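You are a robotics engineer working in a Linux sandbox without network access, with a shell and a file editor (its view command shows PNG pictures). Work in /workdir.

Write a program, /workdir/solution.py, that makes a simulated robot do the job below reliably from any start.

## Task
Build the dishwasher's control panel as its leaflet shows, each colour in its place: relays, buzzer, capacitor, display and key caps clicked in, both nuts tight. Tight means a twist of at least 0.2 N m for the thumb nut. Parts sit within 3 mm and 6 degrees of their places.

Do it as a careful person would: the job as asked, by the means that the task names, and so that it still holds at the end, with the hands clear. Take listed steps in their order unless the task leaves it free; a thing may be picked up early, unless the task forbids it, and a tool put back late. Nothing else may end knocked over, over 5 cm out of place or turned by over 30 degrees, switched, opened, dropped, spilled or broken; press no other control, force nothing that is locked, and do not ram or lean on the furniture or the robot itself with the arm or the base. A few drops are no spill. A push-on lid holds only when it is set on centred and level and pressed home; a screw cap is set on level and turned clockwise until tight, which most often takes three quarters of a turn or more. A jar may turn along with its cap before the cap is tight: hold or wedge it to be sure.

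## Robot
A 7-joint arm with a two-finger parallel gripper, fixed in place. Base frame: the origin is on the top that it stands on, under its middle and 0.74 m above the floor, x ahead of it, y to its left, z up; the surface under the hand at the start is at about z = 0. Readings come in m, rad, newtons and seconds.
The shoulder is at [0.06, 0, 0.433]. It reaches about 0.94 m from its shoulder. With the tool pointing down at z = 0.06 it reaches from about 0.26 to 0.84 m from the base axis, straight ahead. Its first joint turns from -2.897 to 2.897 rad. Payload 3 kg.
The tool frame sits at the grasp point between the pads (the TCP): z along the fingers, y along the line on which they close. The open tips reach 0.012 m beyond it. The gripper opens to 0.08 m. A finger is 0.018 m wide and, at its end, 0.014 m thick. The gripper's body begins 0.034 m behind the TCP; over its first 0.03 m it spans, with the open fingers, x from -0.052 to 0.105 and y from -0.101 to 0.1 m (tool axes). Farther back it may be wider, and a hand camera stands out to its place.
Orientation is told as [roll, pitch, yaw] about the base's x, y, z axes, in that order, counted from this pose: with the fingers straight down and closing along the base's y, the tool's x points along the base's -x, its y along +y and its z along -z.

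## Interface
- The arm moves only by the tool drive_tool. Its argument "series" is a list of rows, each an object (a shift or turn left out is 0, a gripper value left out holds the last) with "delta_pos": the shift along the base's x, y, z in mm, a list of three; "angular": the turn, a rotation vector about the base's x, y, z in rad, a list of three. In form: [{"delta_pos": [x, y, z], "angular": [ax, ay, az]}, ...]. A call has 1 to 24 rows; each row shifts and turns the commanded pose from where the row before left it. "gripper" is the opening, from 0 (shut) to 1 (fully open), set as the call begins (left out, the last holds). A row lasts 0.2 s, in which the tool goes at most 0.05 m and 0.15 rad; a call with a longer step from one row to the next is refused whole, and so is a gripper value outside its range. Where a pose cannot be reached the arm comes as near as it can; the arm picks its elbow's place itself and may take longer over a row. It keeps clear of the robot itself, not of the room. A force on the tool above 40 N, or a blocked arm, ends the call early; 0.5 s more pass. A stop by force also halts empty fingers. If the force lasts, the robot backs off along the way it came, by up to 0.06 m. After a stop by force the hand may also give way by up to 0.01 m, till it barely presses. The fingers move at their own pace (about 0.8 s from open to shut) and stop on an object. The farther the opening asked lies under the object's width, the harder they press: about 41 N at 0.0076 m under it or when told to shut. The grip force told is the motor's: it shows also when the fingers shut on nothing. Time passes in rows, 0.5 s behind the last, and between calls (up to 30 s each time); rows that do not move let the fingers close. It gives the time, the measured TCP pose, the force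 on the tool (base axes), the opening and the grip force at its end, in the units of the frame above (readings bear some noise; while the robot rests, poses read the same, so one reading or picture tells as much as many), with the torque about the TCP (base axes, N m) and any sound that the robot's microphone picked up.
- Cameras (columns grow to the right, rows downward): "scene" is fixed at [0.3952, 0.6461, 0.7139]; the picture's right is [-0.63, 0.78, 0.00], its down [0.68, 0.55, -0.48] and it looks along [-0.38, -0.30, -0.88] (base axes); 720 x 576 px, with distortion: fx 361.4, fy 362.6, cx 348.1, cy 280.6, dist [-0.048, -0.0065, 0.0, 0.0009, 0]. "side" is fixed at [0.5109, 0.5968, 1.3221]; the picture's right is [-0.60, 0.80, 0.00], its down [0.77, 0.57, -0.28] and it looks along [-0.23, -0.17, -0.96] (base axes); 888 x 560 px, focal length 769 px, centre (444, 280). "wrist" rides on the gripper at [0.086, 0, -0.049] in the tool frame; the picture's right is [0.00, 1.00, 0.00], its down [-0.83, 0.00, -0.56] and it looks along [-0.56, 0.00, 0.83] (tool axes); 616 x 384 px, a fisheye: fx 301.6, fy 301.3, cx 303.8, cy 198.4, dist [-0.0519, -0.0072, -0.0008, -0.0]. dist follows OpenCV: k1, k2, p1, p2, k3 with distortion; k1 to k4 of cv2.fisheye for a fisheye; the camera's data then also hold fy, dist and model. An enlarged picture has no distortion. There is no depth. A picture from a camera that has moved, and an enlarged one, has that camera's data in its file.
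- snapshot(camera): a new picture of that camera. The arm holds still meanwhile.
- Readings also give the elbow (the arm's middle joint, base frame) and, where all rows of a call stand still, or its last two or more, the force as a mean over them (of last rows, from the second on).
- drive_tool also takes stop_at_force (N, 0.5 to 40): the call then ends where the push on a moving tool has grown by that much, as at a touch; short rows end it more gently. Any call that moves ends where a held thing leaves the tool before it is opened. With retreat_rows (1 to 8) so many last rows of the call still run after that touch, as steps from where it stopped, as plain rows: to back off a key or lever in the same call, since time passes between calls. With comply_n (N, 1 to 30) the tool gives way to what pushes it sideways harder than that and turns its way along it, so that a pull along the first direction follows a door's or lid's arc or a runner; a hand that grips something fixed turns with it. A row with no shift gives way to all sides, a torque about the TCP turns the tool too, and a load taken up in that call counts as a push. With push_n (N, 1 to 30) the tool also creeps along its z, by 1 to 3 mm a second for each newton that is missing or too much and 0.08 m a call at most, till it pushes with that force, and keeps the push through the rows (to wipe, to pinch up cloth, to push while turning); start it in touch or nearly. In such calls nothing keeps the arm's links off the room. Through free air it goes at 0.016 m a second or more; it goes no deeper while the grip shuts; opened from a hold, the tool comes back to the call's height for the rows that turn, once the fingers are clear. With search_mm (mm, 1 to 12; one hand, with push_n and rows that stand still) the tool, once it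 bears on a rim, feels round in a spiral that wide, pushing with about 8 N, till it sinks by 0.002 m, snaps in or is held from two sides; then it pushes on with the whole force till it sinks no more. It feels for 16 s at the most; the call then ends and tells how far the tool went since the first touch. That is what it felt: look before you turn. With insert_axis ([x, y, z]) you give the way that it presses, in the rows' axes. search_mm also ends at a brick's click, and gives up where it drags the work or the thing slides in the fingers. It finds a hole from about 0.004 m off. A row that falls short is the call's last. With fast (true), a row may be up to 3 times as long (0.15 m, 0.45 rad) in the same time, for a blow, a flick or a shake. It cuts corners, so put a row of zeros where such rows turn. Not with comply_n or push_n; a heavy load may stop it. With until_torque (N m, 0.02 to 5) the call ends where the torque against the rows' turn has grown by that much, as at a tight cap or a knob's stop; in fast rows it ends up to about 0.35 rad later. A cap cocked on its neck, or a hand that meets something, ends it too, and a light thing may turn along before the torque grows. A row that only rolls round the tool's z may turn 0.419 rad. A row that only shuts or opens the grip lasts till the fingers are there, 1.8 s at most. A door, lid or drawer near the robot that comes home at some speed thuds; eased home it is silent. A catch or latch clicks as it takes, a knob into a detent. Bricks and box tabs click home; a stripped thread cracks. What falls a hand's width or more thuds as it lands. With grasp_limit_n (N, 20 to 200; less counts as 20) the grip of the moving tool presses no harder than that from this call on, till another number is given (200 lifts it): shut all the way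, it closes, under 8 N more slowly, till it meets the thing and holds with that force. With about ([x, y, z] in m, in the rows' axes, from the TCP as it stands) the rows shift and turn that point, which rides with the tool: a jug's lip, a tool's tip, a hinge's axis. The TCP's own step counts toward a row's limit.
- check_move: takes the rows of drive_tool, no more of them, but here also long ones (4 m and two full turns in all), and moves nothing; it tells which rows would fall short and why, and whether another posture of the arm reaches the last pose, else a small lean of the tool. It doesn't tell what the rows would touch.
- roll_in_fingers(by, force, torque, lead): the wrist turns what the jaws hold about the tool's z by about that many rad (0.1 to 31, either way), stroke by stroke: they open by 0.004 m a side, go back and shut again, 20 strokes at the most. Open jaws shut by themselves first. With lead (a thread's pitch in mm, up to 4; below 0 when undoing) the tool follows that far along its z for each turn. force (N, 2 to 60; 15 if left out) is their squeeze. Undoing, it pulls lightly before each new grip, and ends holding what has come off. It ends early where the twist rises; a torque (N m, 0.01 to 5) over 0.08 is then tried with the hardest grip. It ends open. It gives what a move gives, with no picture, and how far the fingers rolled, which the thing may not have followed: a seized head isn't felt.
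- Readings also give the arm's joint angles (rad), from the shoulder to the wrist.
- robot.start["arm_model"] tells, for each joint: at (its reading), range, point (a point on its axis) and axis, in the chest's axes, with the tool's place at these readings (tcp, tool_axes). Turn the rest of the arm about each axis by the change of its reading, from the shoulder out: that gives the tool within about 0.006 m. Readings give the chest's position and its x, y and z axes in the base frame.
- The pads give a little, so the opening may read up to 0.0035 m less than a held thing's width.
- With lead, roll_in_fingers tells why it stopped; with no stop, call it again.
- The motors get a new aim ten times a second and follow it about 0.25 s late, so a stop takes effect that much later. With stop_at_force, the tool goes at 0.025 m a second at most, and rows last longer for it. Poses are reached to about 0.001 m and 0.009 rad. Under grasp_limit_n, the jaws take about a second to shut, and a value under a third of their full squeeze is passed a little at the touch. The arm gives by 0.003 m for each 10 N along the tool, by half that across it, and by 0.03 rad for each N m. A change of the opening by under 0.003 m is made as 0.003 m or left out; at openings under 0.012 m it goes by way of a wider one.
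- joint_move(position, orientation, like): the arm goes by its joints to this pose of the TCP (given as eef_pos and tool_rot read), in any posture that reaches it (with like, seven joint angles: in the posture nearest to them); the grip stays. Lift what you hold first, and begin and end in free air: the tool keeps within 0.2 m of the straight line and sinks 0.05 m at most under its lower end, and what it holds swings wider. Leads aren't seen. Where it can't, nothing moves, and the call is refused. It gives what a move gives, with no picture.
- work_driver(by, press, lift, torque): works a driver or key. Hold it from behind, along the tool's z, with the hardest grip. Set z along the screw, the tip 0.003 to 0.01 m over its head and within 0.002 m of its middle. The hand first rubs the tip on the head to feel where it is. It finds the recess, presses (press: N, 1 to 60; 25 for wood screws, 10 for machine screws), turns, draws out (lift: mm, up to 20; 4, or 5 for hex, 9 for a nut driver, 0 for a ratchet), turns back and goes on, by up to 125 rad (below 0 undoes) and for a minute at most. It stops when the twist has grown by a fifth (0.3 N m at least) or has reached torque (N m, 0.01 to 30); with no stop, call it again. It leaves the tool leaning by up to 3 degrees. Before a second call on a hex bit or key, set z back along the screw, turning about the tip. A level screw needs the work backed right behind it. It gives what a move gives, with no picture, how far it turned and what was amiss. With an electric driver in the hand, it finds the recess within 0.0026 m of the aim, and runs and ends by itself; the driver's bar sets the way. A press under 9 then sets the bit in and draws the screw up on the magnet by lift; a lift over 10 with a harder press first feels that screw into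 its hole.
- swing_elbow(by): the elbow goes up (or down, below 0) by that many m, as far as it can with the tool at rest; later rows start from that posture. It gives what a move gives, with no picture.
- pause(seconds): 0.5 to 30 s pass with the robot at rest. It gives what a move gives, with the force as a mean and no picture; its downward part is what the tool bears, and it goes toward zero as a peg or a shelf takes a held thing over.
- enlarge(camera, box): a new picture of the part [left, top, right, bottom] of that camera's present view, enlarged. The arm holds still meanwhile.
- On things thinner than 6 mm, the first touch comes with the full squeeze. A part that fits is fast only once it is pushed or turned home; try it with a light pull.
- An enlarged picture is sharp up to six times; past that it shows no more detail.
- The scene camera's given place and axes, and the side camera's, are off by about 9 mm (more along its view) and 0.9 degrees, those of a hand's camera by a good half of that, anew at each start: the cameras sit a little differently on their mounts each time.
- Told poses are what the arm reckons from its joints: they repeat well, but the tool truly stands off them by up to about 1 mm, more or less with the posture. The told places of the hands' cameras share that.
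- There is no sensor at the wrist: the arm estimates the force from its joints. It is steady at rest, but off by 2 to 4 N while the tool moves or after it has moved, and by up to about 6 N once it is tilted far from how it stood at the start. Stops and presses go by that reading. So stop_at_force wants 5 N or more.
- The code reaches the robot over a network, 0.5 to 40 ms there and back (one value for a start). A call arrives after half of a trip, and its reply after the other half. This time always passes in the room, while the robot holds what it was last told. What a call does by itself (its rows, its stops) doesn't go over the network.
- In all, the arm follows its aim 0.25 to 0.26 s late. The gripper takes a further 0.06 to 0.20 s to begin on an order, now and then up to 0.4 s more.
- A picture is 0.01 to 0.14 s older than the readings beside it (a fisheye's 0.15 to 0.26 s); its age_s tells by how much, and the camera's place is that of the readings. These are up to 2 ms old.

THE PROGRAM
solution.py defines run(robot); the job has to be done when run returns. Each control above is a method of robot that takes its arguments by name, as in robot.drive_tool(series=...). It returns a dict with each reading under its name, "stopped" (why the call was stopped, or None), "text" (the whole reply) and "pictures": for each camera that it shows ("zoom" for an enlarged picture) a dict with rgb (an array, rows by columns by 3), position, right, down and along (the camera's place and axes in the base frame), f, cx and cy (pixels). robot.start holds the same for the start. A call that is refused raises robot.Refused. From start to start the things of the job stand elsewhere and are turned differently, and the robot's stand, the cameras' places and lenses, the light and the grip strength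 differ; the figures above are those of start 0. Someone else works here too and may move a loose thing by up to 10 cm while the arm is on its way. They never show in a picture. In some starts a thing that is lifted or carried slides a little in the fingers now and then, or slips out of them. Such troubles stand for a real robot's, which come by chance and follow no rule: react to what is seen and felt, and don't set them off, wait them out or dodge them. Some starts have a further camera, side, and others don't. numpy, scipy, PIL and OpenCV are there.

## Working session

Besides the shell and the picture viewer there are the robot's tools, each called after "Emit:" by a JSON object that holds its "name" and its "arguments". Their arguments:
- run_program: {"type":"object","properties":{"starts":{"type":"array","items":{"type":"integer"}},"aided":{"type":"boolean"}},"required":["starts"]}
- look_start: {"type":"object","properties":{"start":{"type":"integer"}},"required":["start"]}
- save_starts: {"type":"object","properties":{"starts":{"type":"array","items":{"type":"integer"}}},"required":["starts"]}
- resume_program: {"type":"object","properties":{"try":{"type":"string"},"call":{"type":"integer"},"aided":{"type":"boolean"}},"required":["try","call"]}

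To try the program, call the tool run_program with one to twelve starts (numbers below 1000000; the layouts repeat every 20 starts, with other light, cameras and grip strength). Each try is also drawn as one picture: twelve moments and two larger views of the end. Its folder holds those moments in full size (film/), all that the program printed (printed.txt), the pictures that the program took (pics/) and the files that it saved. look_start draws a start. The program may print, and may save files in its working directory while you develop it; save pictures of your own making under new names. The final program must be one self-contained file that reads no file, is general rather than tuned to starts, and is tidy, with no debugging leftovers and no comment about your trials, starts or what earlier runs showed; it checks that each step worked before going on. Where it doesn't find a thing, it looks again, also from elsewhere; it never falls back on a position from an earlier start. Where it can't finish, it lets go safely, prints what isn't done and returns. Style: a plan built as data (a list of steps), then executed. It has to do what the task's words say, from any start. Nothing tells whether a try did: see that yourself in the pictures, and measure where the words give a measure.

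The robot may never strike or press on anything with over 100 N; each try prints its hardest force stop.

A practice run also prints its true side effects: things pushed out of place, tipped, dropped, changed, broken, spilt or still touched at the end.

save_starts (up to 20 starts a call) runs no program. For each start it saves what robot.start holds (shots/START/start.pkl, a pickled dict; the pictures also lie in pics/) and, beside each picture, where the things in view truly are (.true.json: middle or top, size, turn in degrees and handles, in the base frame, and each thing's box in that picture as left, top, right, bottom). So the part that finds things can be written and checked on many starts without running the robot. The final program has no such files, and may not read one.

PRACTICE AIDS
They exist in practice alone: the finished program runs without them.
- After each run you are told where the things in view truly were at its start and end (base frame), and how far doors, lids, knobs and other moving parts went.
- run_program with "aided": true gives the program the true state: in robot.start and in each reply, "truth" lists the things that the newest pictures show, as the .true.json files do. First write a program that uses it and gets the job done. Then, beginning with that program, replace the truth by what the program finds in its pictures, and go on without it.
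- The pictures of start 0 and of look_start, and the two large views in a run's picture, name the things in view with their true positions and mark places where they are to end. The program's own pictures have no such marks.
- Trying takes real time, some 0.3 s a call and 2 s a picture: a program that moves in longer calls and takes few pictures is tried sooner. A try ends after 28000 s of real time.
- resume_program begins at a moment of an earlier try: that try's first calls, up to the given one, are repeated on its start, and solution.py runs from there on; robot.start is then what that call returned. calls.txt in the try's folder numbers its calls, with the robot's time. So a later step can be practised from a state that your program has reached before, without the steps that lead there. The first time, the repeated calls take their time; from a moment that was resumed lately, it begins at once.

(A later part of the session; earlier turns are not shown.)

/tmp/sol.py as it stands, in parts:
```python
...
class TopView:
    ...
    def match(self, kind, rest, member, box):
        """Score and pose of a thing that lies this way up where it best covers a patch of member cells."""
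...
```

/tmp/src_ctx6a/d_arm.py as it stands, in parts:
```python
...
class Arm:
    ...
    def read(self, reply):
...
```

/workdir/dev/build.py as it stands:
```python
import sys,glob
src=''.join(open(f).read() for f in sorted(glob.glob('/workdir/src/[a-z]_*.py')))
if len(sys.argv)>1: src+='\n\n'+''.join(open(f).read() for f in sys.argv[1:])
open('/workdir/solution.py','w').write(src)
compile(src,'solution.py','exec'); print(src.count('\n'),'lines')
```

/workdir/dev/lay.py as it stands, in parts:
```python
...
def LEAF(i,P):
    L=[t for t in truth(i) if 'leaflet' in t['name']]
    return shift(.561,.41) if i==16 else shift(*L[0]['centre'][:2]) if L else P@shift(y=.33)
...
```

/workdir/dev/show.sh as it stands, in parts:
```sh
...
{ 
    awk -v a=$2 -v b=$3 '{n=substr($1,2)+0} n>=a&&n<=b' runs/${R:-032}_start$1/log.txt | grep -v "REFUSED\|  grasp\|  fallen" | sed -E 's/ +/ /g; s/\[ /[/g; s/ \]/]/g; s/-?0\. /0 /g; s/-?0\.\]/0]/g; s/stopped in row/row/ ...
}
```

Emit:
{"name": "run_program", "arguments": {"starts": [63,61,48,53,58,57,59,50,44,42], "aided": true}}

```text
start 63: the program ran to its end; ended at 2713 s after 1613 calls; force stops 0; side effects: none; picture: runs/033_start63/film.png
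truly, at the start (base frame, m): circuit board middle [0.276, 0.069, 0.012], turned 156.0 degrees; panel fascia middle [-0.125, -0.333, 0.021], turned -158.0 degrees; black relay middle [0.538, -0.115, 0.011], turned -130.0 degrees; blue relay middle [0.474, 0.068, 0.011], turned -71.0 degrees; orange relay middle [0.531, -0.045, 0.011], turned -5.0 degrees; display module middle [0.301, -0.243, 0.012], turned -91.0 degrees; round buzzer middle [0.554, 0.017, 0.008], turned -166.0 degrees; brown capacitor middle [0.417, -0.021, 0.007], turned -125.0 degrees; red key cap middle [0.321, -0.172, 0.008], turned 44.0 degrees; white key cap middle [0.16, -0.38, 0.008], turned 76.0 degrees; yellow key cap middle [0.091, -0.454, 0.008], turned 144.0 degrees; purple key cap middle [0.092, -0.365, 0.008], turned 179.0 degrees; green key cap middle [0.053, -0.544, 0.008], turned -15.0 degrees; thumb nut middle [0.247, -0.281, 0.008], turned -71.0 degrees; thumb nut middle [-0.047, -0.476, 0.008], turned -99.0 degrees; panel leaflet middle [0.404, -0.404, 0.133], turned -135.0 degrees
truly, at the end (base frame, m): circuit board middle [0.172, -0.172, 0.03], turned -135.0 degrees; panel fascia middle [0.173, -0.172, 0.045], turned -135.0 degrees; black relay middle [0.253, -0.121, 0.031], turned 46.0 degrees; blue relay middle [0.232, -0.142, 0.031], turned -135.0 degrees; orange relay middle [0.211, -0.163, 0.031], turned 45.0 degrees; display module middle [0.207, -0.105, 0.033], turned -135.0 degrees; red key cap middle [0.171, -0.141, 0.047], turned -135.0 degrees; white key cap middle [0.15, -0.162, 0.047], turned -135.0 degrees; yellow key cap middle [0.129, -0.183, 0.047], turned -135.0 degrees; purple key cap middle [0.108, -0.204, 0.047], turned -135.0 degrees; green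 key cap middle [0.087, -0.225, 0.047], turned -135.0 degrees; thumb nut middle [0.101, -0.268, 0.057], turned 143.0 degrees; thumb nut middle [0.252, -0.086, 0.058], turned 122.0 degrees; panel leaflet middle [0.407, -0.406, 0.133], turned -136.0 degrees
The control panel is built.

start 61: the program ran to its end; ended at 1915 s after 1114 calls; force stops 2, the hardest at 40 N; side effects: none; picture: runs/033_start61/film.png
truly, at the start (base frame, m): circuit board middle [0.362, 0.1, 0.012], turned -124.0 degrees; panel fascia middle [-0.1, -0.325, 0.021], turned -150.0 degrees; black relay middle [0.296, -0.231, 0.011], turned -56.0 degrees; blue relay middle [0.52, -0.204, 0.011], turned 98.0 degrees; orange relay middle [0.384, -0.161, 0.011], turned -108.0 degrees; display module middle [0.241, -0.334, 0.012], turned -35.0 degrees; round buzzer middle [0.487, 0.069, 0.008], turned 44.0 degrees; brown capacitor middle [0.516, -0.015, 0.007], turned 138.0 degrees; red key cap middle [0.084, -0.359, 0.008], turned 152.0 degrees; white key cap middle [0.173, -0.378, 0.008], turned -124.0 degrees; yellow key cap middle [0.421, -0.092, 0.008], turned -76.0 degrees; purple key cap middle [0.099, -0.419, 0.008], turned -53.0 degrees; green key cap middle [0.122, -0.519, 0.008], turned -24.0 degrees; thumb nut middle [0.006, -0.473, 0.008], turned 15.0 degrees; thumb nut middle [-0.03, -0.52, 0.008], turned -20.0 degrees; panel leaflet middle [0.37, -0.416, 0.133], turned -135.0 degrees
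truly, at the end (base frame, m): circuit board middle [0.171, -0.172, 0.03], turned -135.0 degrees; panel fascia middle [0.171, -0.172, 0.045], turned -135.0 degrees; black relay middle [0.253, -0.121, 0.031], turned 44.0 degrees; orange relay middle [0.21, -0.163, 0.031], turned -135.0 degrees; display module middle [0.206, -0.105, 0.033], turned -135.0 degrees; red key cap middle [0.171, -0.14, 0.047], turned -134.0 degrees; white key cap middle [0.149, -0.162, 0.047], turned -135.0 degrees; yellow key cap middle [0.128, -0.183, 0.047], turned 46.0 degrees; purple key cap middle [0.107, -0.204, 0.047], turned 46.0 degrees; green key cap middle [0.086, -0.225, 0.047], turned 46.0 degrees; thumb nut middle [0.101, -0.268, 0.057], turned -127.0 degrees; thumb nut middle [0.252, -0.086, 0.058], turned -152.0 degrees; panel leaflet middle [0.37, -0.416, 0.133], turned -135.0 degrees
The control panel is built.

start 48: the program ran to its end; ended at 1993 s after 1172 calls; force stops 2, the hardest at 54 N; side effects: none; picture: runs/033_start48/film.png
truly, at the start (base frame, m): circuit board middle [0.274, 0.129, 0.012], turned -11.0 degrees; panel fascia middle [-0.137, -0.333, 0.021], turned -146.0 degrees; black relay middle [0.385, -0.173, 0.011], turned 128.0 degrees; blue relay middle [0.438, -0.042, 0.011], turned -81.0 degrees; orange relay middle [0.485, 0.046, 0.011], turned -171.0 degrees; display module middle [0.259, -0.241, 0.012], turned 37.0 degrees; round buzzer middle [0.329, -0.184, 0.008], turned 178.0 degrees; brown capacitor middle [0.407, -0.078, 0.007], turned -168.0 degrees; red key cap middle [-0.051, -0.515, 0.008], turned 168.0 degrees; white key cap middle [0.179, -0.308, 0.008], turned -160.0 degrees; yellow key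 cap middle [0.034, -0.383, 0.008], turned -133.0 degrees; purple key cap middle [0.24, -0.355, 0.008], turned -152.0 degrees; green key cap middle [0.115, -0.508, 0.008], turned -108.0 degrees; thumb nut middle [0.19, -0.573, 0.008], turned 1.0 degrees; thumb nut middle [0.129, -0.346, 0.008], turned 60.0 degrees; panel leaflet middle [0.404, -0.404, 0.133], turned -135.0 degrees
truly, at the end (base frame, m): circuit board middle [0.172, -0.172, 0.03], turned -135.0 degrees; panel fascia middle [0.172, -0.172, 0.045], turned -135.0 degrees; black relay middle [0.254, -0.12, 0.031], turned 45.0 degrees; blue relay middle [0.233, -0.141, 0.031], turned -135.0 degrees; orange relay middle [0.211, -0.163, 0.031], turned -135.0 degrees; display module middle [0.207, -0.105, 0.033], turned -135.0 degrees; red key cap middle [0.172, -0.14, 0.047], turned 44.0 degrees; white key cap middle [0.151, -0.161, 0.047], turned 44.0 degrees; yellow key cap middle [0.129, -0.182, 0.047], turned -135.0 degrees; purple key cap middle [0.108, -0.204, 0.047], turned 45.0 degrees; green key cap middle [0.087, -0.225, 0.047], turned -136.0 degrees; thumb nut middle [0.101, -0.268, 0.057], turned -147.0 degrees; thumb nut middle [0.252, -0.086, 0.058], turned -46.0 degrees; panel leaflet middle [0.404, -0.405, 0.133], turned -135.0 degrees
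The control panel is built.

start 53: the program ran to its end; ended at 2276 s after 1323 calls; force stops 2, the hardest at 40 N; side effects: none; picture: runs/033_start53/film.png
truly, at the start (base frame, m): circuit board middle [0.407, 0.114, 0.012], turned -136.0 degrees; panel fascia middle [-0.12, -0.308, 0.021], turned -145.0 degrees; black relay middle [0.599, -0.132, 0.011], turned 46.0 degrees; blue relay middle [0.274, -0.028, 0.011], turned -150.0 degrees; orange relay middle [0.271, -0.309, 0.011], turned -127.0 degrees; display module middle [0.46, -0.135, 0.012], turned 64.0 degrees; round buzzer middle [0.372, -0.099, 0.008], turned 133.0 degrees; brown capacitor middle [0.562, -0.081, 0.007], turned -8.0 degrees; red key cap middle [-0.046, -0.586, 0.008], turned -51.0 degrees; white key cap middle [0.124, -0.364, 0.008], turned 134.0 degrees; yellow key cap middle [0.192, -0.366, 0.008], turned -114.0 degrees; purple key cap middle [0.358, -0.241, 0.008], turned 166.0 degrees; green key cap middle [0.143, -0.481, 0.008], turned 126.0 degrees; thumb nut middle [0.262, -0.221, 0.008], turned -132.0 degrees; thumb nut middle [0.17, -0.544, 0.008], turned 142.0 degrees
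truly, at the end (base frame, m): circuit board middle [0.171, -0.172, 0.03], turned -135.0 degrees; panel fascia middle [0.172, -0.171, 0.044], turned -135.0 degrees; black relay middle [0.253, -0.12, 0.031], turned -135.0 degrees; orange relay middle [0.21, -0.162, 0.031], turned 45.0 degrees; display module middle [0.206, -0.104, 0.033], turned -135.0 degrees; red key cap middle [0.171, -0.14, 0.047], turned 45.0 degrees; white key cap middle [0.149, -0.161, 0.047], turned -134.0 degrees; yellow key cap middle [0.128, -0.182, 0.047], turned -136.0 degrees; purple key cap middle [0.107, -0.203, 0.047], turned 47.0 degrees; green key cap middle [0.086, -0.224, 0.047], turned -136.0 degrees; thumb nut middle [0.252, -0.086, 0.057], turned 118.0 degrees; thumb nut middle [0.101, -0.268, 0.057], turned -8.0 degrees; panel leaflet middle [0.407, -0.408, 0.133], turned -135.0 degrees
The control panel is built.

start 58: the program ran to its end; ended at 2128 s after 1266 calls; force stops 1, the hardest at 40 N; side effects: none; picture: runs/033_start58/film.png
truly, at the start (base frame, m): circuit board middle [0.247, 0.072, 0.012], turned -29.0 degrees; panel fascia middle [-0.098, -0.3, 0.021], turned -118.0 degrees; black relay middle [0.301, -0.261, 0.011], turned -177.0 degrees; blue relay middle [0.501, -0.036, 0.011], turned -123.0 degrees; orange relay middle [0.272, -0.216, 0.011], turned 49.0 degrees; display module middle [0.51, 0.027, 0.012], turned -52.0 degrees; round buzzer middle [0.438, 0.132, 0.008], turned -150.0 degrees; brown capacitor middle [0.45, -0.142, 0.007], turned -124.0 degrees; red key cap middle [0.039, -0.533, 0.008], turned 92.0 degrees; white key cap middle [0.034, -0.411, 0.008], turned -163.0 degrees; yellow key cap middle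 [0.15, -0.334, 0.008], turned -139.0 degrees; purple key cap middle [0.189, -0.388, 0.008], turned 90.0 degrees; green key cap middle [0.004, -0.456, 0.008], turned -50.0 degrees; thumb nut middle [0.195, -0.577, 0.008], turned 38.0 degrees; thumb nut middle [0.21, -0.311, 0.008], turned -145.0 degrees; panel leaflet middle [0.404, -0.404, 0.133], turned -135.0 degrees
truly, at the end (base frame, m): circuit board middle [0.172, -0.172, 0.03], turned -135.0 degrees; panel fascia middle [0.172, -0.173, 0.045], turned -135.0 degrees; black relay middle [0.253, -0.121, 0.031], turned -135.0 degrees; blue relay middle [0.232, -0.142, 0.031], turned 45.0 degrees; orange relay middle [0.211, -0.163, 0.031], turned 45.0 degrees; display module middle [0.207, -0.105, 0.033], turned -135.0 degrees; red key cap middle [0.171, -0.14, 0.047], turned 44.0 degrees; white key cap middle [0.15, -0.162, 0.047], turned -135.0 degrees; yellow key cap middle [0.129, -0.183, 0.047], turned 45.0 degrees; purple key cap middle [0.108, -0.204, 0.047], turned -136.0 degrees; green key cap middle [0.087, -0.225, 0.047], turned -135.0 degrees; thumb nut middle [0.101, -0.268, 0.057], turned -18.0 degrees; thumb nut middle [0.252, -0.086, 0.058], turned 81.0 degrees; panel leaflet middle [0.397, -0.417, 0.133], turned -135.0 degrees
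The control panel is built.

start 57: the program ran to its end; ended at 1780 s after 1054 calls; force stops 0; side effects: none; picture: runs/033_start57/film.png
truly, at the start (base frame, m): circuit board middle [0.277, 0.013, 0.012], turned 136.0 degrees; panel fascia middle [-0.202, -0.374, 0.021], turned -159.0 degrees; black relay middle [0.433, -0.195, 0.011], turned -127.0 degrees; blue relay middle [0.298, -0.299, 0.011], turned 28.0 degrees; orange relay middle [0.488, -0.082, 0.011], turned -8.0 degrees; display module middle [0.315, -0.21, 0.012], turned -9.0 degrees; round buzzer middle [0.251, -0.255, 0.008], turned 46.0 degrees; brown capacitor middle [0.381, -0.109, 0.007], turned 151.0 degrees; red key cap middle [0.116, -0.431, 0.008], turned 35.0 degrees; white key cap middle [0.0, -0.706, 0.008], turned -155.0 degrees; yellow key cap middle [-0.012, -0.183, 0.008], turned 17.0 degrees; purple key cap middle [0.184, -0.436, 0.008], turned 153.0 degrees; green key cap middle [0.228, -0.305, 0.008], turned 169.0 degrees; thumb nut middle [0.198, -0.35, 0.008], turned -175.0 degrees; thumb nut middle [0.047, -0.534, 0.008], turned -102.0 degrees; panel leaflet middle [0.333, -0.475, 0.133], turned -135.0 degrees
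truly, at the end (base frame, m): circuit board middle [0.101, -0.243, 0.03], turned -135.0 degrees; panel fascia middle [0.101, -0.243, 0.045], turned -135.0 degrees; black relay middle [0.183, -0.191, 0.031], turned 45.0 degrees; blue relay middle [0.161, -0.212, 0.031], turned 46.0 degrees; orange relay middle [0.14, -0.233, 0.031], turned -135.0 degrees; display module middle [0.136, -0.175, 0.033], turned -135.0 degrees; round buzzer middle [0.084, -0.29, 0.029], turned -29.0 degrees; brown capacitor middle [0.057, -0.316, 0.031], turned 9.0 degrees; red key cap middle [0.101, -0.211, 0.047], turned 45.0 degrees; white key cap middle [0.079, -0.232, 0.047], turned 45.0 degrees; yellow key cap middle [0.058, -0.253, 0.047], turned 47.0 degrees; purple key cap middle [0.037, -0.274, 0.047], turned 46.0 degrees; green key cap middle [0.016, -0.296, 0.047], turned -136.0 degrees; thumb nut middle [0.182, -0.156, 0.058], turned 59.0 degrees; thumb nut middle [0.03, -0.339, 0.057], turned 113.0 degrees; panel leaflet middle [0.334, -0.475, 0.133], turned -135.0 degrees
The control panel is built.

start 59: the program ran to its end; ended at 1918 s after 1166 calls; force stops 1, the hardest at 40 N; side effects: none; picture: runs/033_start59/film.png
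truly, at the start (base frame, m): circuit board middle [0.147, 0.817, 0.012], turned -179.0 degrees; panel fascia middle [0.37, -0.05, 0.021], turned -175.0 degrees; black relay middle [0.059, 0.551, 0.011], turned -61.0 degrees; blue relay middle [0.28, 0.589, 0.011], turned 58.0 degrees; orange relay middle [0.116, 0.577, 0.011], turned 120.0 degrees; display module middle [0.304, 0.451, 0.012], turned 90.0 degrees; round buzzer middle [0.245, 0.382, 0.008], turned 121.0 degrees; brown capacitor middle [0.25, 0.479, 0.007], turned 110.0 degrees; red key cap middle [0.236, 0.072, 0.008], turned -48.0 degrees; white key cap middle [0.241, 0.284, 0.008], turned -41.0 degrees; yellow key cap middle [0.302, 0.376, 0.008], turned 114.0 degrees; purple key cap middle [0.329, 0.129, 0.008], turned -137.0 degrees; green key cap middle [0.328, 0.322, 0.008], turned 4.0 degrees; thumb nut middle [0.329, 0.202, 0.008], turned -153.0 degrees; thumb nut middle [0.258, 0.2, 0.008], turned 66.0 degrees; panel leaflet middle [0.472, 0.35, 0.133], turned -90.0 degrees
truly, at the end (base frame, m): circuit board middle [0.143, 0.35, 0.03], turned -90.0 degrees; panel fascia middle [0.143, 0.351, 0.045], turned -90.0 degrees; blue relay middle [0.165, 0.414, 0.031], turned -90.0 degrees; orange relay middle [0.164, 0.384, 0.031], turned 90.0 degrees; display module middle [0.121, 0.422, 0.033], turned -90.0 degrees; round buzzer middle [0.164, 0.304, 0.029], turned -11.0 degrees; red key cap middle [0.12, 0.372, 0.047], turned -90.0 degrees; white key cap middle [0.12, 0.342, 0.047], turned 90.0 degrees; yellow key cap middle [0.12, 0.312, 0.047], turned 90.0 degrees; purple key cap middle [0.12, 0.282, 0.047], turned -90.0 degrees; green key cap middle [0.12, 0.252, 0.047], turned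 -89.0 degrees; thumb nut middle [0.161, 0.232, 0.057], turned 107.0 degrees; thumb nut middle [0.139, 0.468, 0.058], turned -17.0 degrees; panel leaflet middle [0.472, 0.35, 0.133], turned -90.0 degrees
The control panel is built.

start 50: the program ran to its end; ended at 2452 s after 1545 calls; force stops 1, the hardest at 41 N; side effects: none; picture: runs/033_start50/film.png
truly, at the start (base frame, m): circuit board middle [0.226, 0.006, 0.012], turned -90.0 degrees; panel fascia middle [0.121, -0.64, 0.021], turned -69.0 degrees; black relay middle [0.363, -0.05, 0.011], turned -46.0 degrees; blue relay middle [0.456, 0.037, 0.011], turned 116.0 degrees; orange relay middle [0.068, -0.155, 0.011], turned 103.0 degrees; display module middle [0.413, -0.113, 0.012], turned -74.0 degrees; round buzzer middle [0.137, -0.216, 0.008], turned 99.0 degrees; brown capacitor middle [0.388, -0.434, 0.007], turned 63.0 degrees; red key cap middle [0.38, -0.635, 0.008], turned 51.0 degrees; white key cap middle [0.329, -0.476, 0.008], turned 56.0 degrees; yellow key cap middle [0.337, -0.161, 0.008], turned 168.0 degrees; purple key cap middle [0.366, -0.316, 0.008], turned 179.0 degrees; green key cap middle [0.416, -0.274, 0.008], turned 147.0 degrees; thumb nut middle [0.361, -0.217, 0.008], turned -64.0 degrees; thumb nut middle [0.251, -0.708, 0.008], turned 101.0 degrees; panel leaflet middle [0.572, -0.3, 0.133], turned -90.0 degrees
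truly, at the end (base frame, m): circuit board middle [0.243, -0.301, 0.03], turned -90.0 degrees; panel fascia middle [0.244, -0.301, 0.045], turned -90.0 degrees; orange relay middle [0.264, -0.266, 0.031], turned -90.0 degrees; display module middle [0.22, -0.229, 0.033], turned -90.0 degrees; red key cap middle [0.22, -0.279, 0.047], turned 90.0 degrees; white key cap middle [0.221, -0.309, 0.047], turned -92.0 degrees; yellow key cap middle [0.221, -0.339, 0.047], turned -90.0 degrees; purple key cap middle [0.221, -0.369, 0.047], turned 91.0 degrees; green key cap middle [0.221, -0.399, 0.047], turned -90.0 degrees; thumb nut middle [0.261, -0.418, 0.057], turned -163.0 degrees; thumb nut middle [0.239, -0.182, 0.058], turned 19.0 degrees; panel leaflet middle [0.574, -0.301, 0.133], turned -91.0 degrees
The control panel is built.

start 44: the program ran to its end; ended at 1860 s after 1129 calls; force stops 0; side effects: none; picture: runs/033_start44/film.png
truly, at the start (base frame, m): circuit board middle [0.078, 0.613, 0.012], turned -28.0 degrees; panel fascia middle [0.194, 0.029, 0.021], turned -97.0 degrees; black relay middle [0.441, 0.351, 0.011], turned 100.0 degrees; blue relay middle [0.504, 0.608, 0.011], turned 99.0 degrees; orange relay middle [0.388, 0.363, 0.011], turned 106.0 degrees; display module middle [0.36, 0.68, 0.012], turned 110.0 degrees; round buzzer middle [0.358, 0.474, 0.008], turned -43.0 degrees; brown capacitor middle [0.337, 0.342, 0.007], turned 74.0 degrees; red key cap middle [0.42, 0.218, 0.008], turned 62.0 degrees; white key cap middle [0.392, 0.168, 0.008], turned 14.0 degrees; yellow key cap middle [0.368, 0.528, 0.008], turned -177.0 degrees; purple key cap middle [0.392, 0.063, 0.008], turned -177.0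 degrees; green key cap middle [0.368, 0.284, 0.008], turned -63.0 degrees; thumb nut middle [0.322, 0.1, 0.008], turned 82.0 degrees; thumb nut middle [0.366, -0.009, 0.008], turned 52.0 degrees; panel leaflet middle [0.572, 0.35, 0.133], turned -90.0 degrees
truly, at the end (base frame, m): circuit board middle [0.242, 0.35, 0.03], turned -90.0 degrees; panel fascia middle [0.242, 0.35, 0.044], turned -90.0 degrees; black relay middle [0.263, 0.444, 0.031], turned -90.0 degrees; orange relay middle [0.263, 0.384, 0.031], turned 90.0 degrees; display module middle [0.219, 0.422, 0.033], turned -90.0 degrees; red key cap middle [0.219, 0.372, 0.047], turned 90.0 degrees; white key cap middle [0.219, 0.342, 0.047], turned 87.0 degrees; yellow key cap middle [0.219, 0.312, 0.047], turned -90.0 degrees; purple key cap middle [0.219, 0.282, 0.047], turned -90.0 degrees; green key cap middle [0.219, 0.252, 0.047], turned -89.0 degrees; thumb nut middle [0.239, 0.468, 0.057], turned -11.0 degrees; thumb nut middle [0.261, 0.232, 0.057], turned -49.0 degrees; panel leaflet middle [0.58, 0.357, 0.133], turned -88.0 degrees
The control panel is built.

start 42: the program ran to its end; ended at 2234 s after 1357 calls; force stops 0; side effects: none; picture: runs/033_start42/film.png
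truly, at the start (base frame, m): circuit board middle [0.282, 0.623, 0.012], turned -101.0 degrees; panel fascia middle [0.218, -0.089, 0.021], turned -84.0 degrees; black relay middle [0.081, 0.359, 0.011], turned -66.0 degrees; blue relay middle [0.206, 0.454, 0.011], turned -39.0 degrees; orange relay middle [0.401, 0.697, 0.011], turned -67.0 degrees; display module middle [0.434, 0.226, 0.012], turned -68.0 degrees; round buzzer middle [0.461, 0.647, 0.008], turned -163.0 degrees; brown capacitor middle [0.458, 0.51, 0.007], turned 53.0 degrees; red key cap middle [0.347, 0.004, 0.008], turned -167.0 degrees; white key cap middle [0.346, -0.084, 0.008], turned -129.0 degrees; yellow key cap middle [0.369, 0.447, 0.008], turned 97.0 degrees; purple key cap middle [0.369, 0.199, 0.008], turned -137.0 degrees; green key cap middle [0.366, 0.148, 0.008], turned -98.0 degrees; thumb nut middle [0.423, -0.027, 0.008], turned -109.0 degrees; thumb nut middle [0.42, 0.04, 0.008], turned 168.0 degrees
truly, at the end (base frame, m): circuit board middle [0.244, 0.249, 0.03], turned -90.0 degrees; panel fascia middle [0.244, 0.25, 0.045], turned -90.0 degrees; orange relay middle [0.265, 0.283, 0.031], turned 90.0 degrees; display module middle [0.221, 0.321, 0.033], turned -90.0 degrees; red key cap middle [0.221, 0.271, 0.047], turned 88.0 degrees; white key cap middle [0.221, 0.241, 0.047], turned 89.0 degrees; yellow key cap middle [0.221, 0.211, 0.047], turned -88.0 degrees; purple key cap middle [0.221, 0.181, 0.047], turned -89.0 degrees; green key cap middle [0.22, 0.151, 0.047], turned -90.0 degrees; thumb nut middle [0.261, 0.132, 0.057], turned 153.0 degrees; thumb nut middle [0.239, 0.368, 0.058], turned 78.0 degrees; panel leaflet middle [0.573, 0.249, 0.133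], turned -90.0 degrees
The control panel is built.
```

```bash
cd /workdir && for r in runs/033_start*[0-9]; do echo "== $r"; grep "STOP\|TROUBLE\|HEARD\|turned in" $r/log.txt | grep -v "cap does not click\|left the tool" | sed -E 's/ +/ /g; s/stopped in row/row/; s/the force on the tool passed its limit//; s/\(the read.*//' | cut -c1-90 | awk '{$1=$1; printf "%s; ", $0}'; echo; grep -E " nut [01]+ " $r/log.txt | cut -c1-120; grep "clicked.*True" $r/log.txt | grep -v ", 0)\]" | cut -c1-140; grep -A4 "key cap does not click" $r/log.txt | grep -E "grip|slipped" | awk '{printf "%s ", ($2=="grip")? $3":"$6"/"$7 : "SLIP"} END {print ""}'; done
```

```text
== runs/033_start42
c941 TROUBLE the arm cannot go down there 1344s; c966 TROUBLE the arm cannot go down there 1375s; c1005 TROUBLE the purple key cap does not go into its place 1435s; c1043 TROUBLE the purple key cap does not go into its place 1501s; c1066 TROUBLE the purple key cap slipped out of the fingers 1525s; c1275 TROUBLE the arm cannot go down there 1740s; c1302 TROUBLE the arm cannot go down there 1771s; 
c402  nut 000000000000000111 [('thumb nut', [0.239, 0.368, 0.058], 78.0, 0)]
c514  nut 000000000000000111 [('thumb nut', [0.261, 0.132, 0.057], 153.0, 0)]
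red:0.015/0.016 white:0.015/0.016 yellow:0.015/0.016 purple:0.0235/0.02421 
== runs/033_start44

c544  nut 00000000000000111 [('thumb nut', [0.239, 0.468, 0.058], -11.0, 0)]
c652  nut 00000000000000111 [('thumb nut', [0.261, 0.232, 0.057], -49.0, 0)]
red:0.0146/0.016 white:0.0146/0.016 green:0.0146/0.016 
== runs/033_start48
c232 STOP drive_tool row 13: at 40 N; c271 HEARD joint_move thud; c271 TROUBLE the fascia slipped out of the fingers 403s; c1039 STOP drive_tool row 13: at 54 N; 
c408  nut 00000000000000111 [('thumb nut', [0.252, -0.086, 0.058], -46.0, 0)]
c519  nut 00000000000000111 [('thumb nut', [0.101, -0.268, 0.057], -147.0, 0)]
red:0.0187/0.02 white:0.0241/0.02421 white:0.0241/0.02421 yellow:0.0241/0.02421 
== runs/033_start50
c117 TROUBLE the orange relay slipped out of the fingers 215s; c152 STOP drive_tool row 12: at 41 N; c154 TROUBLE the orange relay does not click in this way round 265s; c234 TROUBLE the orange relay does not click in this way round 367s; c298 TROUBLE the hand met something on its way to the orange relay 427s; c312 TROUBLE the hand met something on its way to the orange relay 438s; c346 TROUBLE the hand met something on its way to the orange relay 468s; c406 TROUBLE the hand met something on its way to the orange relay 520s; c455 TROUBLE the hand met something on its way to the orange relay 562s; c517 TROUBLE the hand met something on its way to the orange relay 618s; c533 TROUBLE the orange relay slipped out of the fingers 632s; c698 TROUBLE the left nut slipped out of the fingers 808s; c712 TROUBLE the left nut slipped out of the fingers 822s; c736 TROUBLE the left nut slipped out of the fingers 854s; c1063 TROUBLE the red key cap slipped out of the fingers 1393s; c1165 TROUBLE the white key cap slipped out of the fingers 1558s; 
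c752 #110 ledge left nut 1 [ 287.5 -237.4   59.9]
c779 #112 refit left nut 0 [0. 0. 0.]mm [0. 0. 0.]deg
c889  nut 000000000000001101 [('thumb nut', [0.239, -0.182, 0.058], 19.0, 0)]
c997  nut 000000000000001101 [('thumb nut', [0.261, -0.418, 0.057], -164.0, 0)]
red:0.015/0.016 SLIP purple:0.015/0.016 green:0.0152/0.016 
== runs/033_start53
c37 TROUBLE the circuit board slipped out of the fingers 111s; c256 STOP drive_tool row 3: at 40 N; c740 TROUBLE the hand met something on its way to the white key cap 1080s; c957 STOP drive_tool row 11: at 40 N; c1065 TROUBLE the purple key cap does not go into its place 1681s; c1103 TROUBLE the purple key cap does not go into its place 1742s; c1142 TROUBLE the purple key cap does not go into its place 1808s; 
c427  nut 00000000000000111 [('thumb nut', [0.252, -0.086, 0.058], 118.0, 0)]
c538  nut 000000000000001011 [('thumb nut', [0.101, -0.268, 0.057], -8.0, 0)]
red:0.0187/0.02 white:0.0241/0.02421 green:0.015/0.016 
== runs/033_start57

c442  nut 000000000000000000000000111 [('thumb nut', [0.182, -0.156, 0.058], 59.0, 0)]
c568  nut 0000000000000010100111 [('thumb nut', [0.03, -0.339, 0.057], 113.0, 0)]
purple:0.015/0.016 green:0.015/0.016 
== runs/033_start58
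c166 STOP drive_tool row 3: at 40 N; c227 TROUBLE the capacitor slipped out of the fingers 364s; c347 TROUBLE the fascia slipped out of the fingers 492s; c496 TROUBLE the hand met something on its way to the right nut 741s; c1023 TROUBLE the purple key cap does not go into its place 1419s; c1027 HEARD joint_move thud; c1027 TROUBLE the purple key cap slipped out of the fingers 1426s; c1061 TROUBLE the hand met something on its way to the purple key cap 1495s; c1117 TROUBLE the purple key cap does not go into its place 1570s; c1155 TROUBLE the purple key cap does not go into its place 1621s; 
c485  nut 00000000000000111 [('thumb nut', [0.252, -0.086, 0.058], 81.0, 0)]
c607  nut 00000000000000111 [('thumb nut', [0.101, -0.268, 0.057], -18.0, 0)]
red:0.0186/0.02 yellow:0.024/0.02421 
== runs/033_start59
c275 STOP drive_tool row 12: at 40 N; c446 TROUBLE the arm cannot go down there 709s; 
c416  nut 00000000000000111 [('thumb nut', [0.139, 0.468, 0.058], -17.0, 0)]
c606  nut 0000000000010000000000010000001000111 [('thumb nut', [0.161, 0.232, 0.057], 107.0, 0)]
red:0.0148/0.016 white:0.0148/0.016 green:0.0148/0.016 
== runs/033_start61
c749 STOP drive_tool row 12: at 40 N; c893 STOP drive_tool row 11: at 40 N; c948 TROUBLE the purple key cap does not go into its place 1367s; c988 TROUBLE the purple key cap does not go into its place 1434s; 
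c441  nut 01000000000000000111 [('thumb nut', [0.252, -0.086, 0.058], -152.0, 0)]
c559  nut 10000000001000001011 [('thumb nut', [0.101, -0.268, 0.057], -127.0, 0)]
red:0.0189/0.02 yellow:0.0151/0.016 
== runs/033_start63
c205 TROUBLE the capacitor slipped out of the fingers 319s; c648 TROUBLE the red key cap slipped out of the fingers 996s; c665 TROUBLE the red key cap slipped out of the fingers 1014s; c816 turned in hand white key cap 0.0149; c834 TROUBLE the white key cap slipped out of the fingers 1203s; c952 TROUBLE the white key cap slipped out of the fingers 1335s; c1112 TROUBLE the purple key cap does not go into its place 1526s; c1153 TROUBLE the purple key cap does not go into its place 1594s; c1194 TROUBLE the purple key cap does not go into its place 1655s; c1233 TROUBLE the purple key cap does not go into its place 1711s; c1273 TROUBLE the purple key cap does not go into its place 1773s; c1314 TROUBLE the purple key cap does not go into its place 1847s; c1434 TROUBLE the purple key cap does not go into its place 1996s; 
c522  nut 000000000010000111 [('thumb nut', [0.252, -0.086, 0.058], 122.0, 0)]
c633  nut 000000000000000111 [('thumb nut', [0.101, -0.268, 0.057], 143.0, 0)]
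white:0.0239/0.02421 white:0.0242/0.02421 purple:0.0149/0.016 green:0.0149/0.016 
```

```bash
cd /workdir && export OMP_NUM_THREADS=1 OPENBLAS_NUM_THREADS=1 && python3 dev/build.py >/dev/null && for s in 58 44 53 63 50; do G=0.05 python3 dev/t32.py runs/033_start$s > /tmp/l.txt; python3 - <<'E'
import re
L=open('/tmp/l.txt').read().splitlines(); print(L[0])
for i,l in enumerate(L):
    m=re.match(r'(\d+) +LEAF since c(\d+)',l)
    if m:
        print(l); a,b=int(m.group(2)),int(m.group(1))
        c=[x for x in L[1:] if 'LEAF' not in x and a<=int(x.split()[0])<=b]
        for x in sorted(c,key=lambda x:min(int(x.split()[3]),int(x.split()[5])))[:3]: print('      ',x)
E
done
```

```text
== 58 [ -1. 236.   0.]
144    LEAF since c132 [ 392. -418.  133.] -136.0
       140 joint hand6 19 ball15 79 dq 0.69 dev 0.01
       141 joint hand7 29 ball15 114 dq 0.29 dev 0.01
       139 joint hand9 40 ball15 97 dq 0.63 dev 0.01
503    LEAF since c493 [ 397. -417.  133.] -135.0
       497 drive hand11 12 ball11 47 dq 0.00 dev 0.00
       498 drive hand11 12 ball11 47 dq 0.08 dev 0.00
       496 drive hand11 14 ball11 47 dq 0.08 dev 0.00
== 44 [ -5. 236.   0.]
988    LEAF since c955 [576. 351. 133.] -89.0
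       969 drive hand8 9 ball15 52 dq 0.09 dev 0.00
       970 drive hand8 9 ball15 69 dq 0.00 dev 0.00
       971 joint hand8 9 ball15 69 dq 0.59 dev 0.02
1039    LEAF since c1006 [580. 357. 133.] -88.0
       1009 drive hand12 9 ball15 96 dq 0.10 dev 0.00
       1010 drive hand12 9 ball15 96 dq 0.00 dev 0.00
       1011 drive hand12 9 ball15 96 dq 0.10 dev 0.00
== 53 [ -3. 236.   0.]
438    LEAF since c426 [ 407. -408.  133.] -135.0
       435 joint hand9 18 ball15 67 dq 0.41 dev 0.02
       434 joint hand6 23 ball15 126 dq 0.83 dev 0.02
       433 joint hand6 25 ball15 128 dq 0.81 dev 0.01
== 63 [ -0. 235.   0.]
286    LEAF since c278 [ 407. -406.  133.] -136.0
       279 drive hand3 4 ball15 64 dq 0.09 dev 0.00
       280 drive hand3 5 ball15 64 dq 0.01 dev 0.00
       281 drive hand3 5 ball15 63 dq 0.01 dev 0.00
== 50 [ -3. 236.   0.]
47    LEAF since c32 [ 574. -301.  133.] -91.0
```

```bash
cd /workdir; ls; wc -l src/*; cat dev/build.py; cat dev/notes.py; grep -n "note(" src/*.py | wc -l
```

```text
dev
pics
runs
shots
solution.py
src
start0
   151 src/a_geom.py
    99 src/b_kin.py
    97 src/c_route.py
    76 src/d_arm.py
   244 src/e_view.py
   121 src/f_things.py
   253 src/g_find.py
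    90 src/h_scene.py
   284 src/i_plan.py
   228 src/j_eyes.py
   368 src/k_work.py
    48 src/z_main.py
  2059 total
import sys,glob
src=''.join(open(f).read() for f in sorted(glob.glob('/workdir/src/[a-z]_*.py')))
if len(sys.argv)>1: src+='\n\n'+''.join(open(f).read() for f in sys.argv[1:])
open('/workdir/solution.py','w').write(src)
compile(src,'solution.py','exec'); print(src.count('\n'),'lines')
import pickle,time,os,re
np.set_printoptions(precision=1,suppress=True,linewidth=200)
NOTE={'n':0,'f':None,'t0':time.time()}
def _fmt(v):
    if isinstance(v,tuple) and len(v)==2 and isinstance(v[0],np.ndarray): return f'{v[0]*1000}mm {v[1]/DEG}deg'
    if isinstance(v,(float,np.floating)): return '%.4g'%v
    if isinstance(v,str) and len(v)>150: return ' | '.join(l for l in v.split('\n') if not re.match(r'(time_s|eef_pos|tool_rot|finger_gap|grasp_force|joint angles|elbow|chest|truth)',l))[:600]
    return str(v)
def note(*a,view=None,shapes=()):
    f=NOTE['f']; tag=''
    if view is not None:
        NOTE['n']+=1; tag='#%d'%NOTE['n']; im=view.picture['rgb'].copy()
        for shape,pose in shapes:
            if isinstance(shape,Solid): cv2.polylines(im,[np.rint(cv2.convexHull(view.project(carry(pose,shape.hull)).astype(np.float32)).clip(-9999,9999)*16).astype(np.int32)],True,(255,0,255),1,cv2.LINE_AA,4)
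            else:
                P=carry(pose,shape.edges[:,:3]); P=P[view.sees(P)&~shape.boxes.at(pose).hide(P,view.eye)]
                for p in view.project(P): cv2.circle(im,np.rint(p).astype(int).tolist(),1,(255,0,255),-1)
        cv2.putText(im,tag+' '+' '.join(map(_fmt,a[:3]))[:50],(4,16),0,.6,(0,255,255),1)
        cv2.imwrite('n%03d.jpg'%NOTE['n'],im[:,:,::-1])
        pickle.dump(dict(a=a,picture=view.picture,tool=view.tool,gap=view.gap,correction=f.correction,screens=(view.screens.poses,view.screens.halves),poses=[p for s,p in shapes],truth=NOTE.get('truth'),table=f.scene.table_shade),open('n%03d.pkl'%NOTE['n'],'wb'))
    with open('log.txt','a') as o: o.write(f'c{NOTE["calls"]} {tag} '+' '.join(map(_fmt,a))+'\n')
def start_notes(f):
    NOTE['f']=f; NOTE['calls']=0; old=f.arm.call
    def call(control,**k):
        q0=f.arm.q; r=old(control,**k); NOTE['calls']+=1; NOTE['last']=r
        if control in ('joint_move','drive_tool'):
            with open('moves.txt','a') as o: o.write(repr((NOTE['calls'],control,q0.tolist(),f.arm.q.tolist(),np.round(k.get('like',0),3).tolist(),f.arm.gap))+'\n')
        if r.get('pictures'): NOTE['truth']=r.get('truth')
        if r.get('stopped') and 'as much as was asked' not in r['stopped'] and 'it sank' not in r['stopped'] and 'torque grew' not in r['stopped']: note('STOP',control,r['stopped'][:80],f.arm.force)
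        if 'heard' in r['text'] and r.get('heard')!='snap': note('HEARD',control,r.get('heard'))
        return r
    f.arm.call=call
    import builtins
    globals()['print']=lambda *a: (builtins.print(*a),note('PRINT',*a,'%.0fs'%(time.time()-NOTE['t0'])))
def after_survey(f):
    s=f.scene
    pickle.dump((s.panel,s.leaflet),open('scene.pkl','wb'))
    note('survey',s.panel[:3,3]*1000,heading(s.panel)/DEG,between(np.eye(4),f.correction),[p.name for p in s.parts if p.pose is None],'%.0fs'%(time.time()-NOTE['t0']))
def truth_of(f,part):
    if 'truth' not in f.arm.robot.start: return ''
    r=f.arm.call('snapshot',camera='wrist')
    return str([(t['name'],t['centre'],t['yaw'],t.get('tilt')) for t in r['truth'] if norm(np.array(t['centre'][:2])-part.pose[:2,3])<.02 and 'board' not in t['name'] and 'fascia' not in t['name']])
def dump_fallen(part,views,spots,pose):
    f=NOTE['f']; NOTE['k']=NOTE.get('k',0)+1
    pickle.dump(dict(name=part.name,spots=spots,pose=pose,truth=NOTE.get('truth'),table=f.scene.table_shade,correction=f.correction,panel=f.scene.panel,parts=[(p.name,p.pose,p.mounted) for p in f.scene.parts],views=[(v.picture,v.tool,v.gap,v.screens.poses,v.screens.halves) for v in views]),open('f%03d.pkl'%NOTE['k'],'wb'))
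    if views: note('ledge',part.name,NOTE['k'],None if pose is None else pose[:3,3]*1000,view=views[0],shapes=[] if pose is None else [(part.kind.shape,pose)])
21
```

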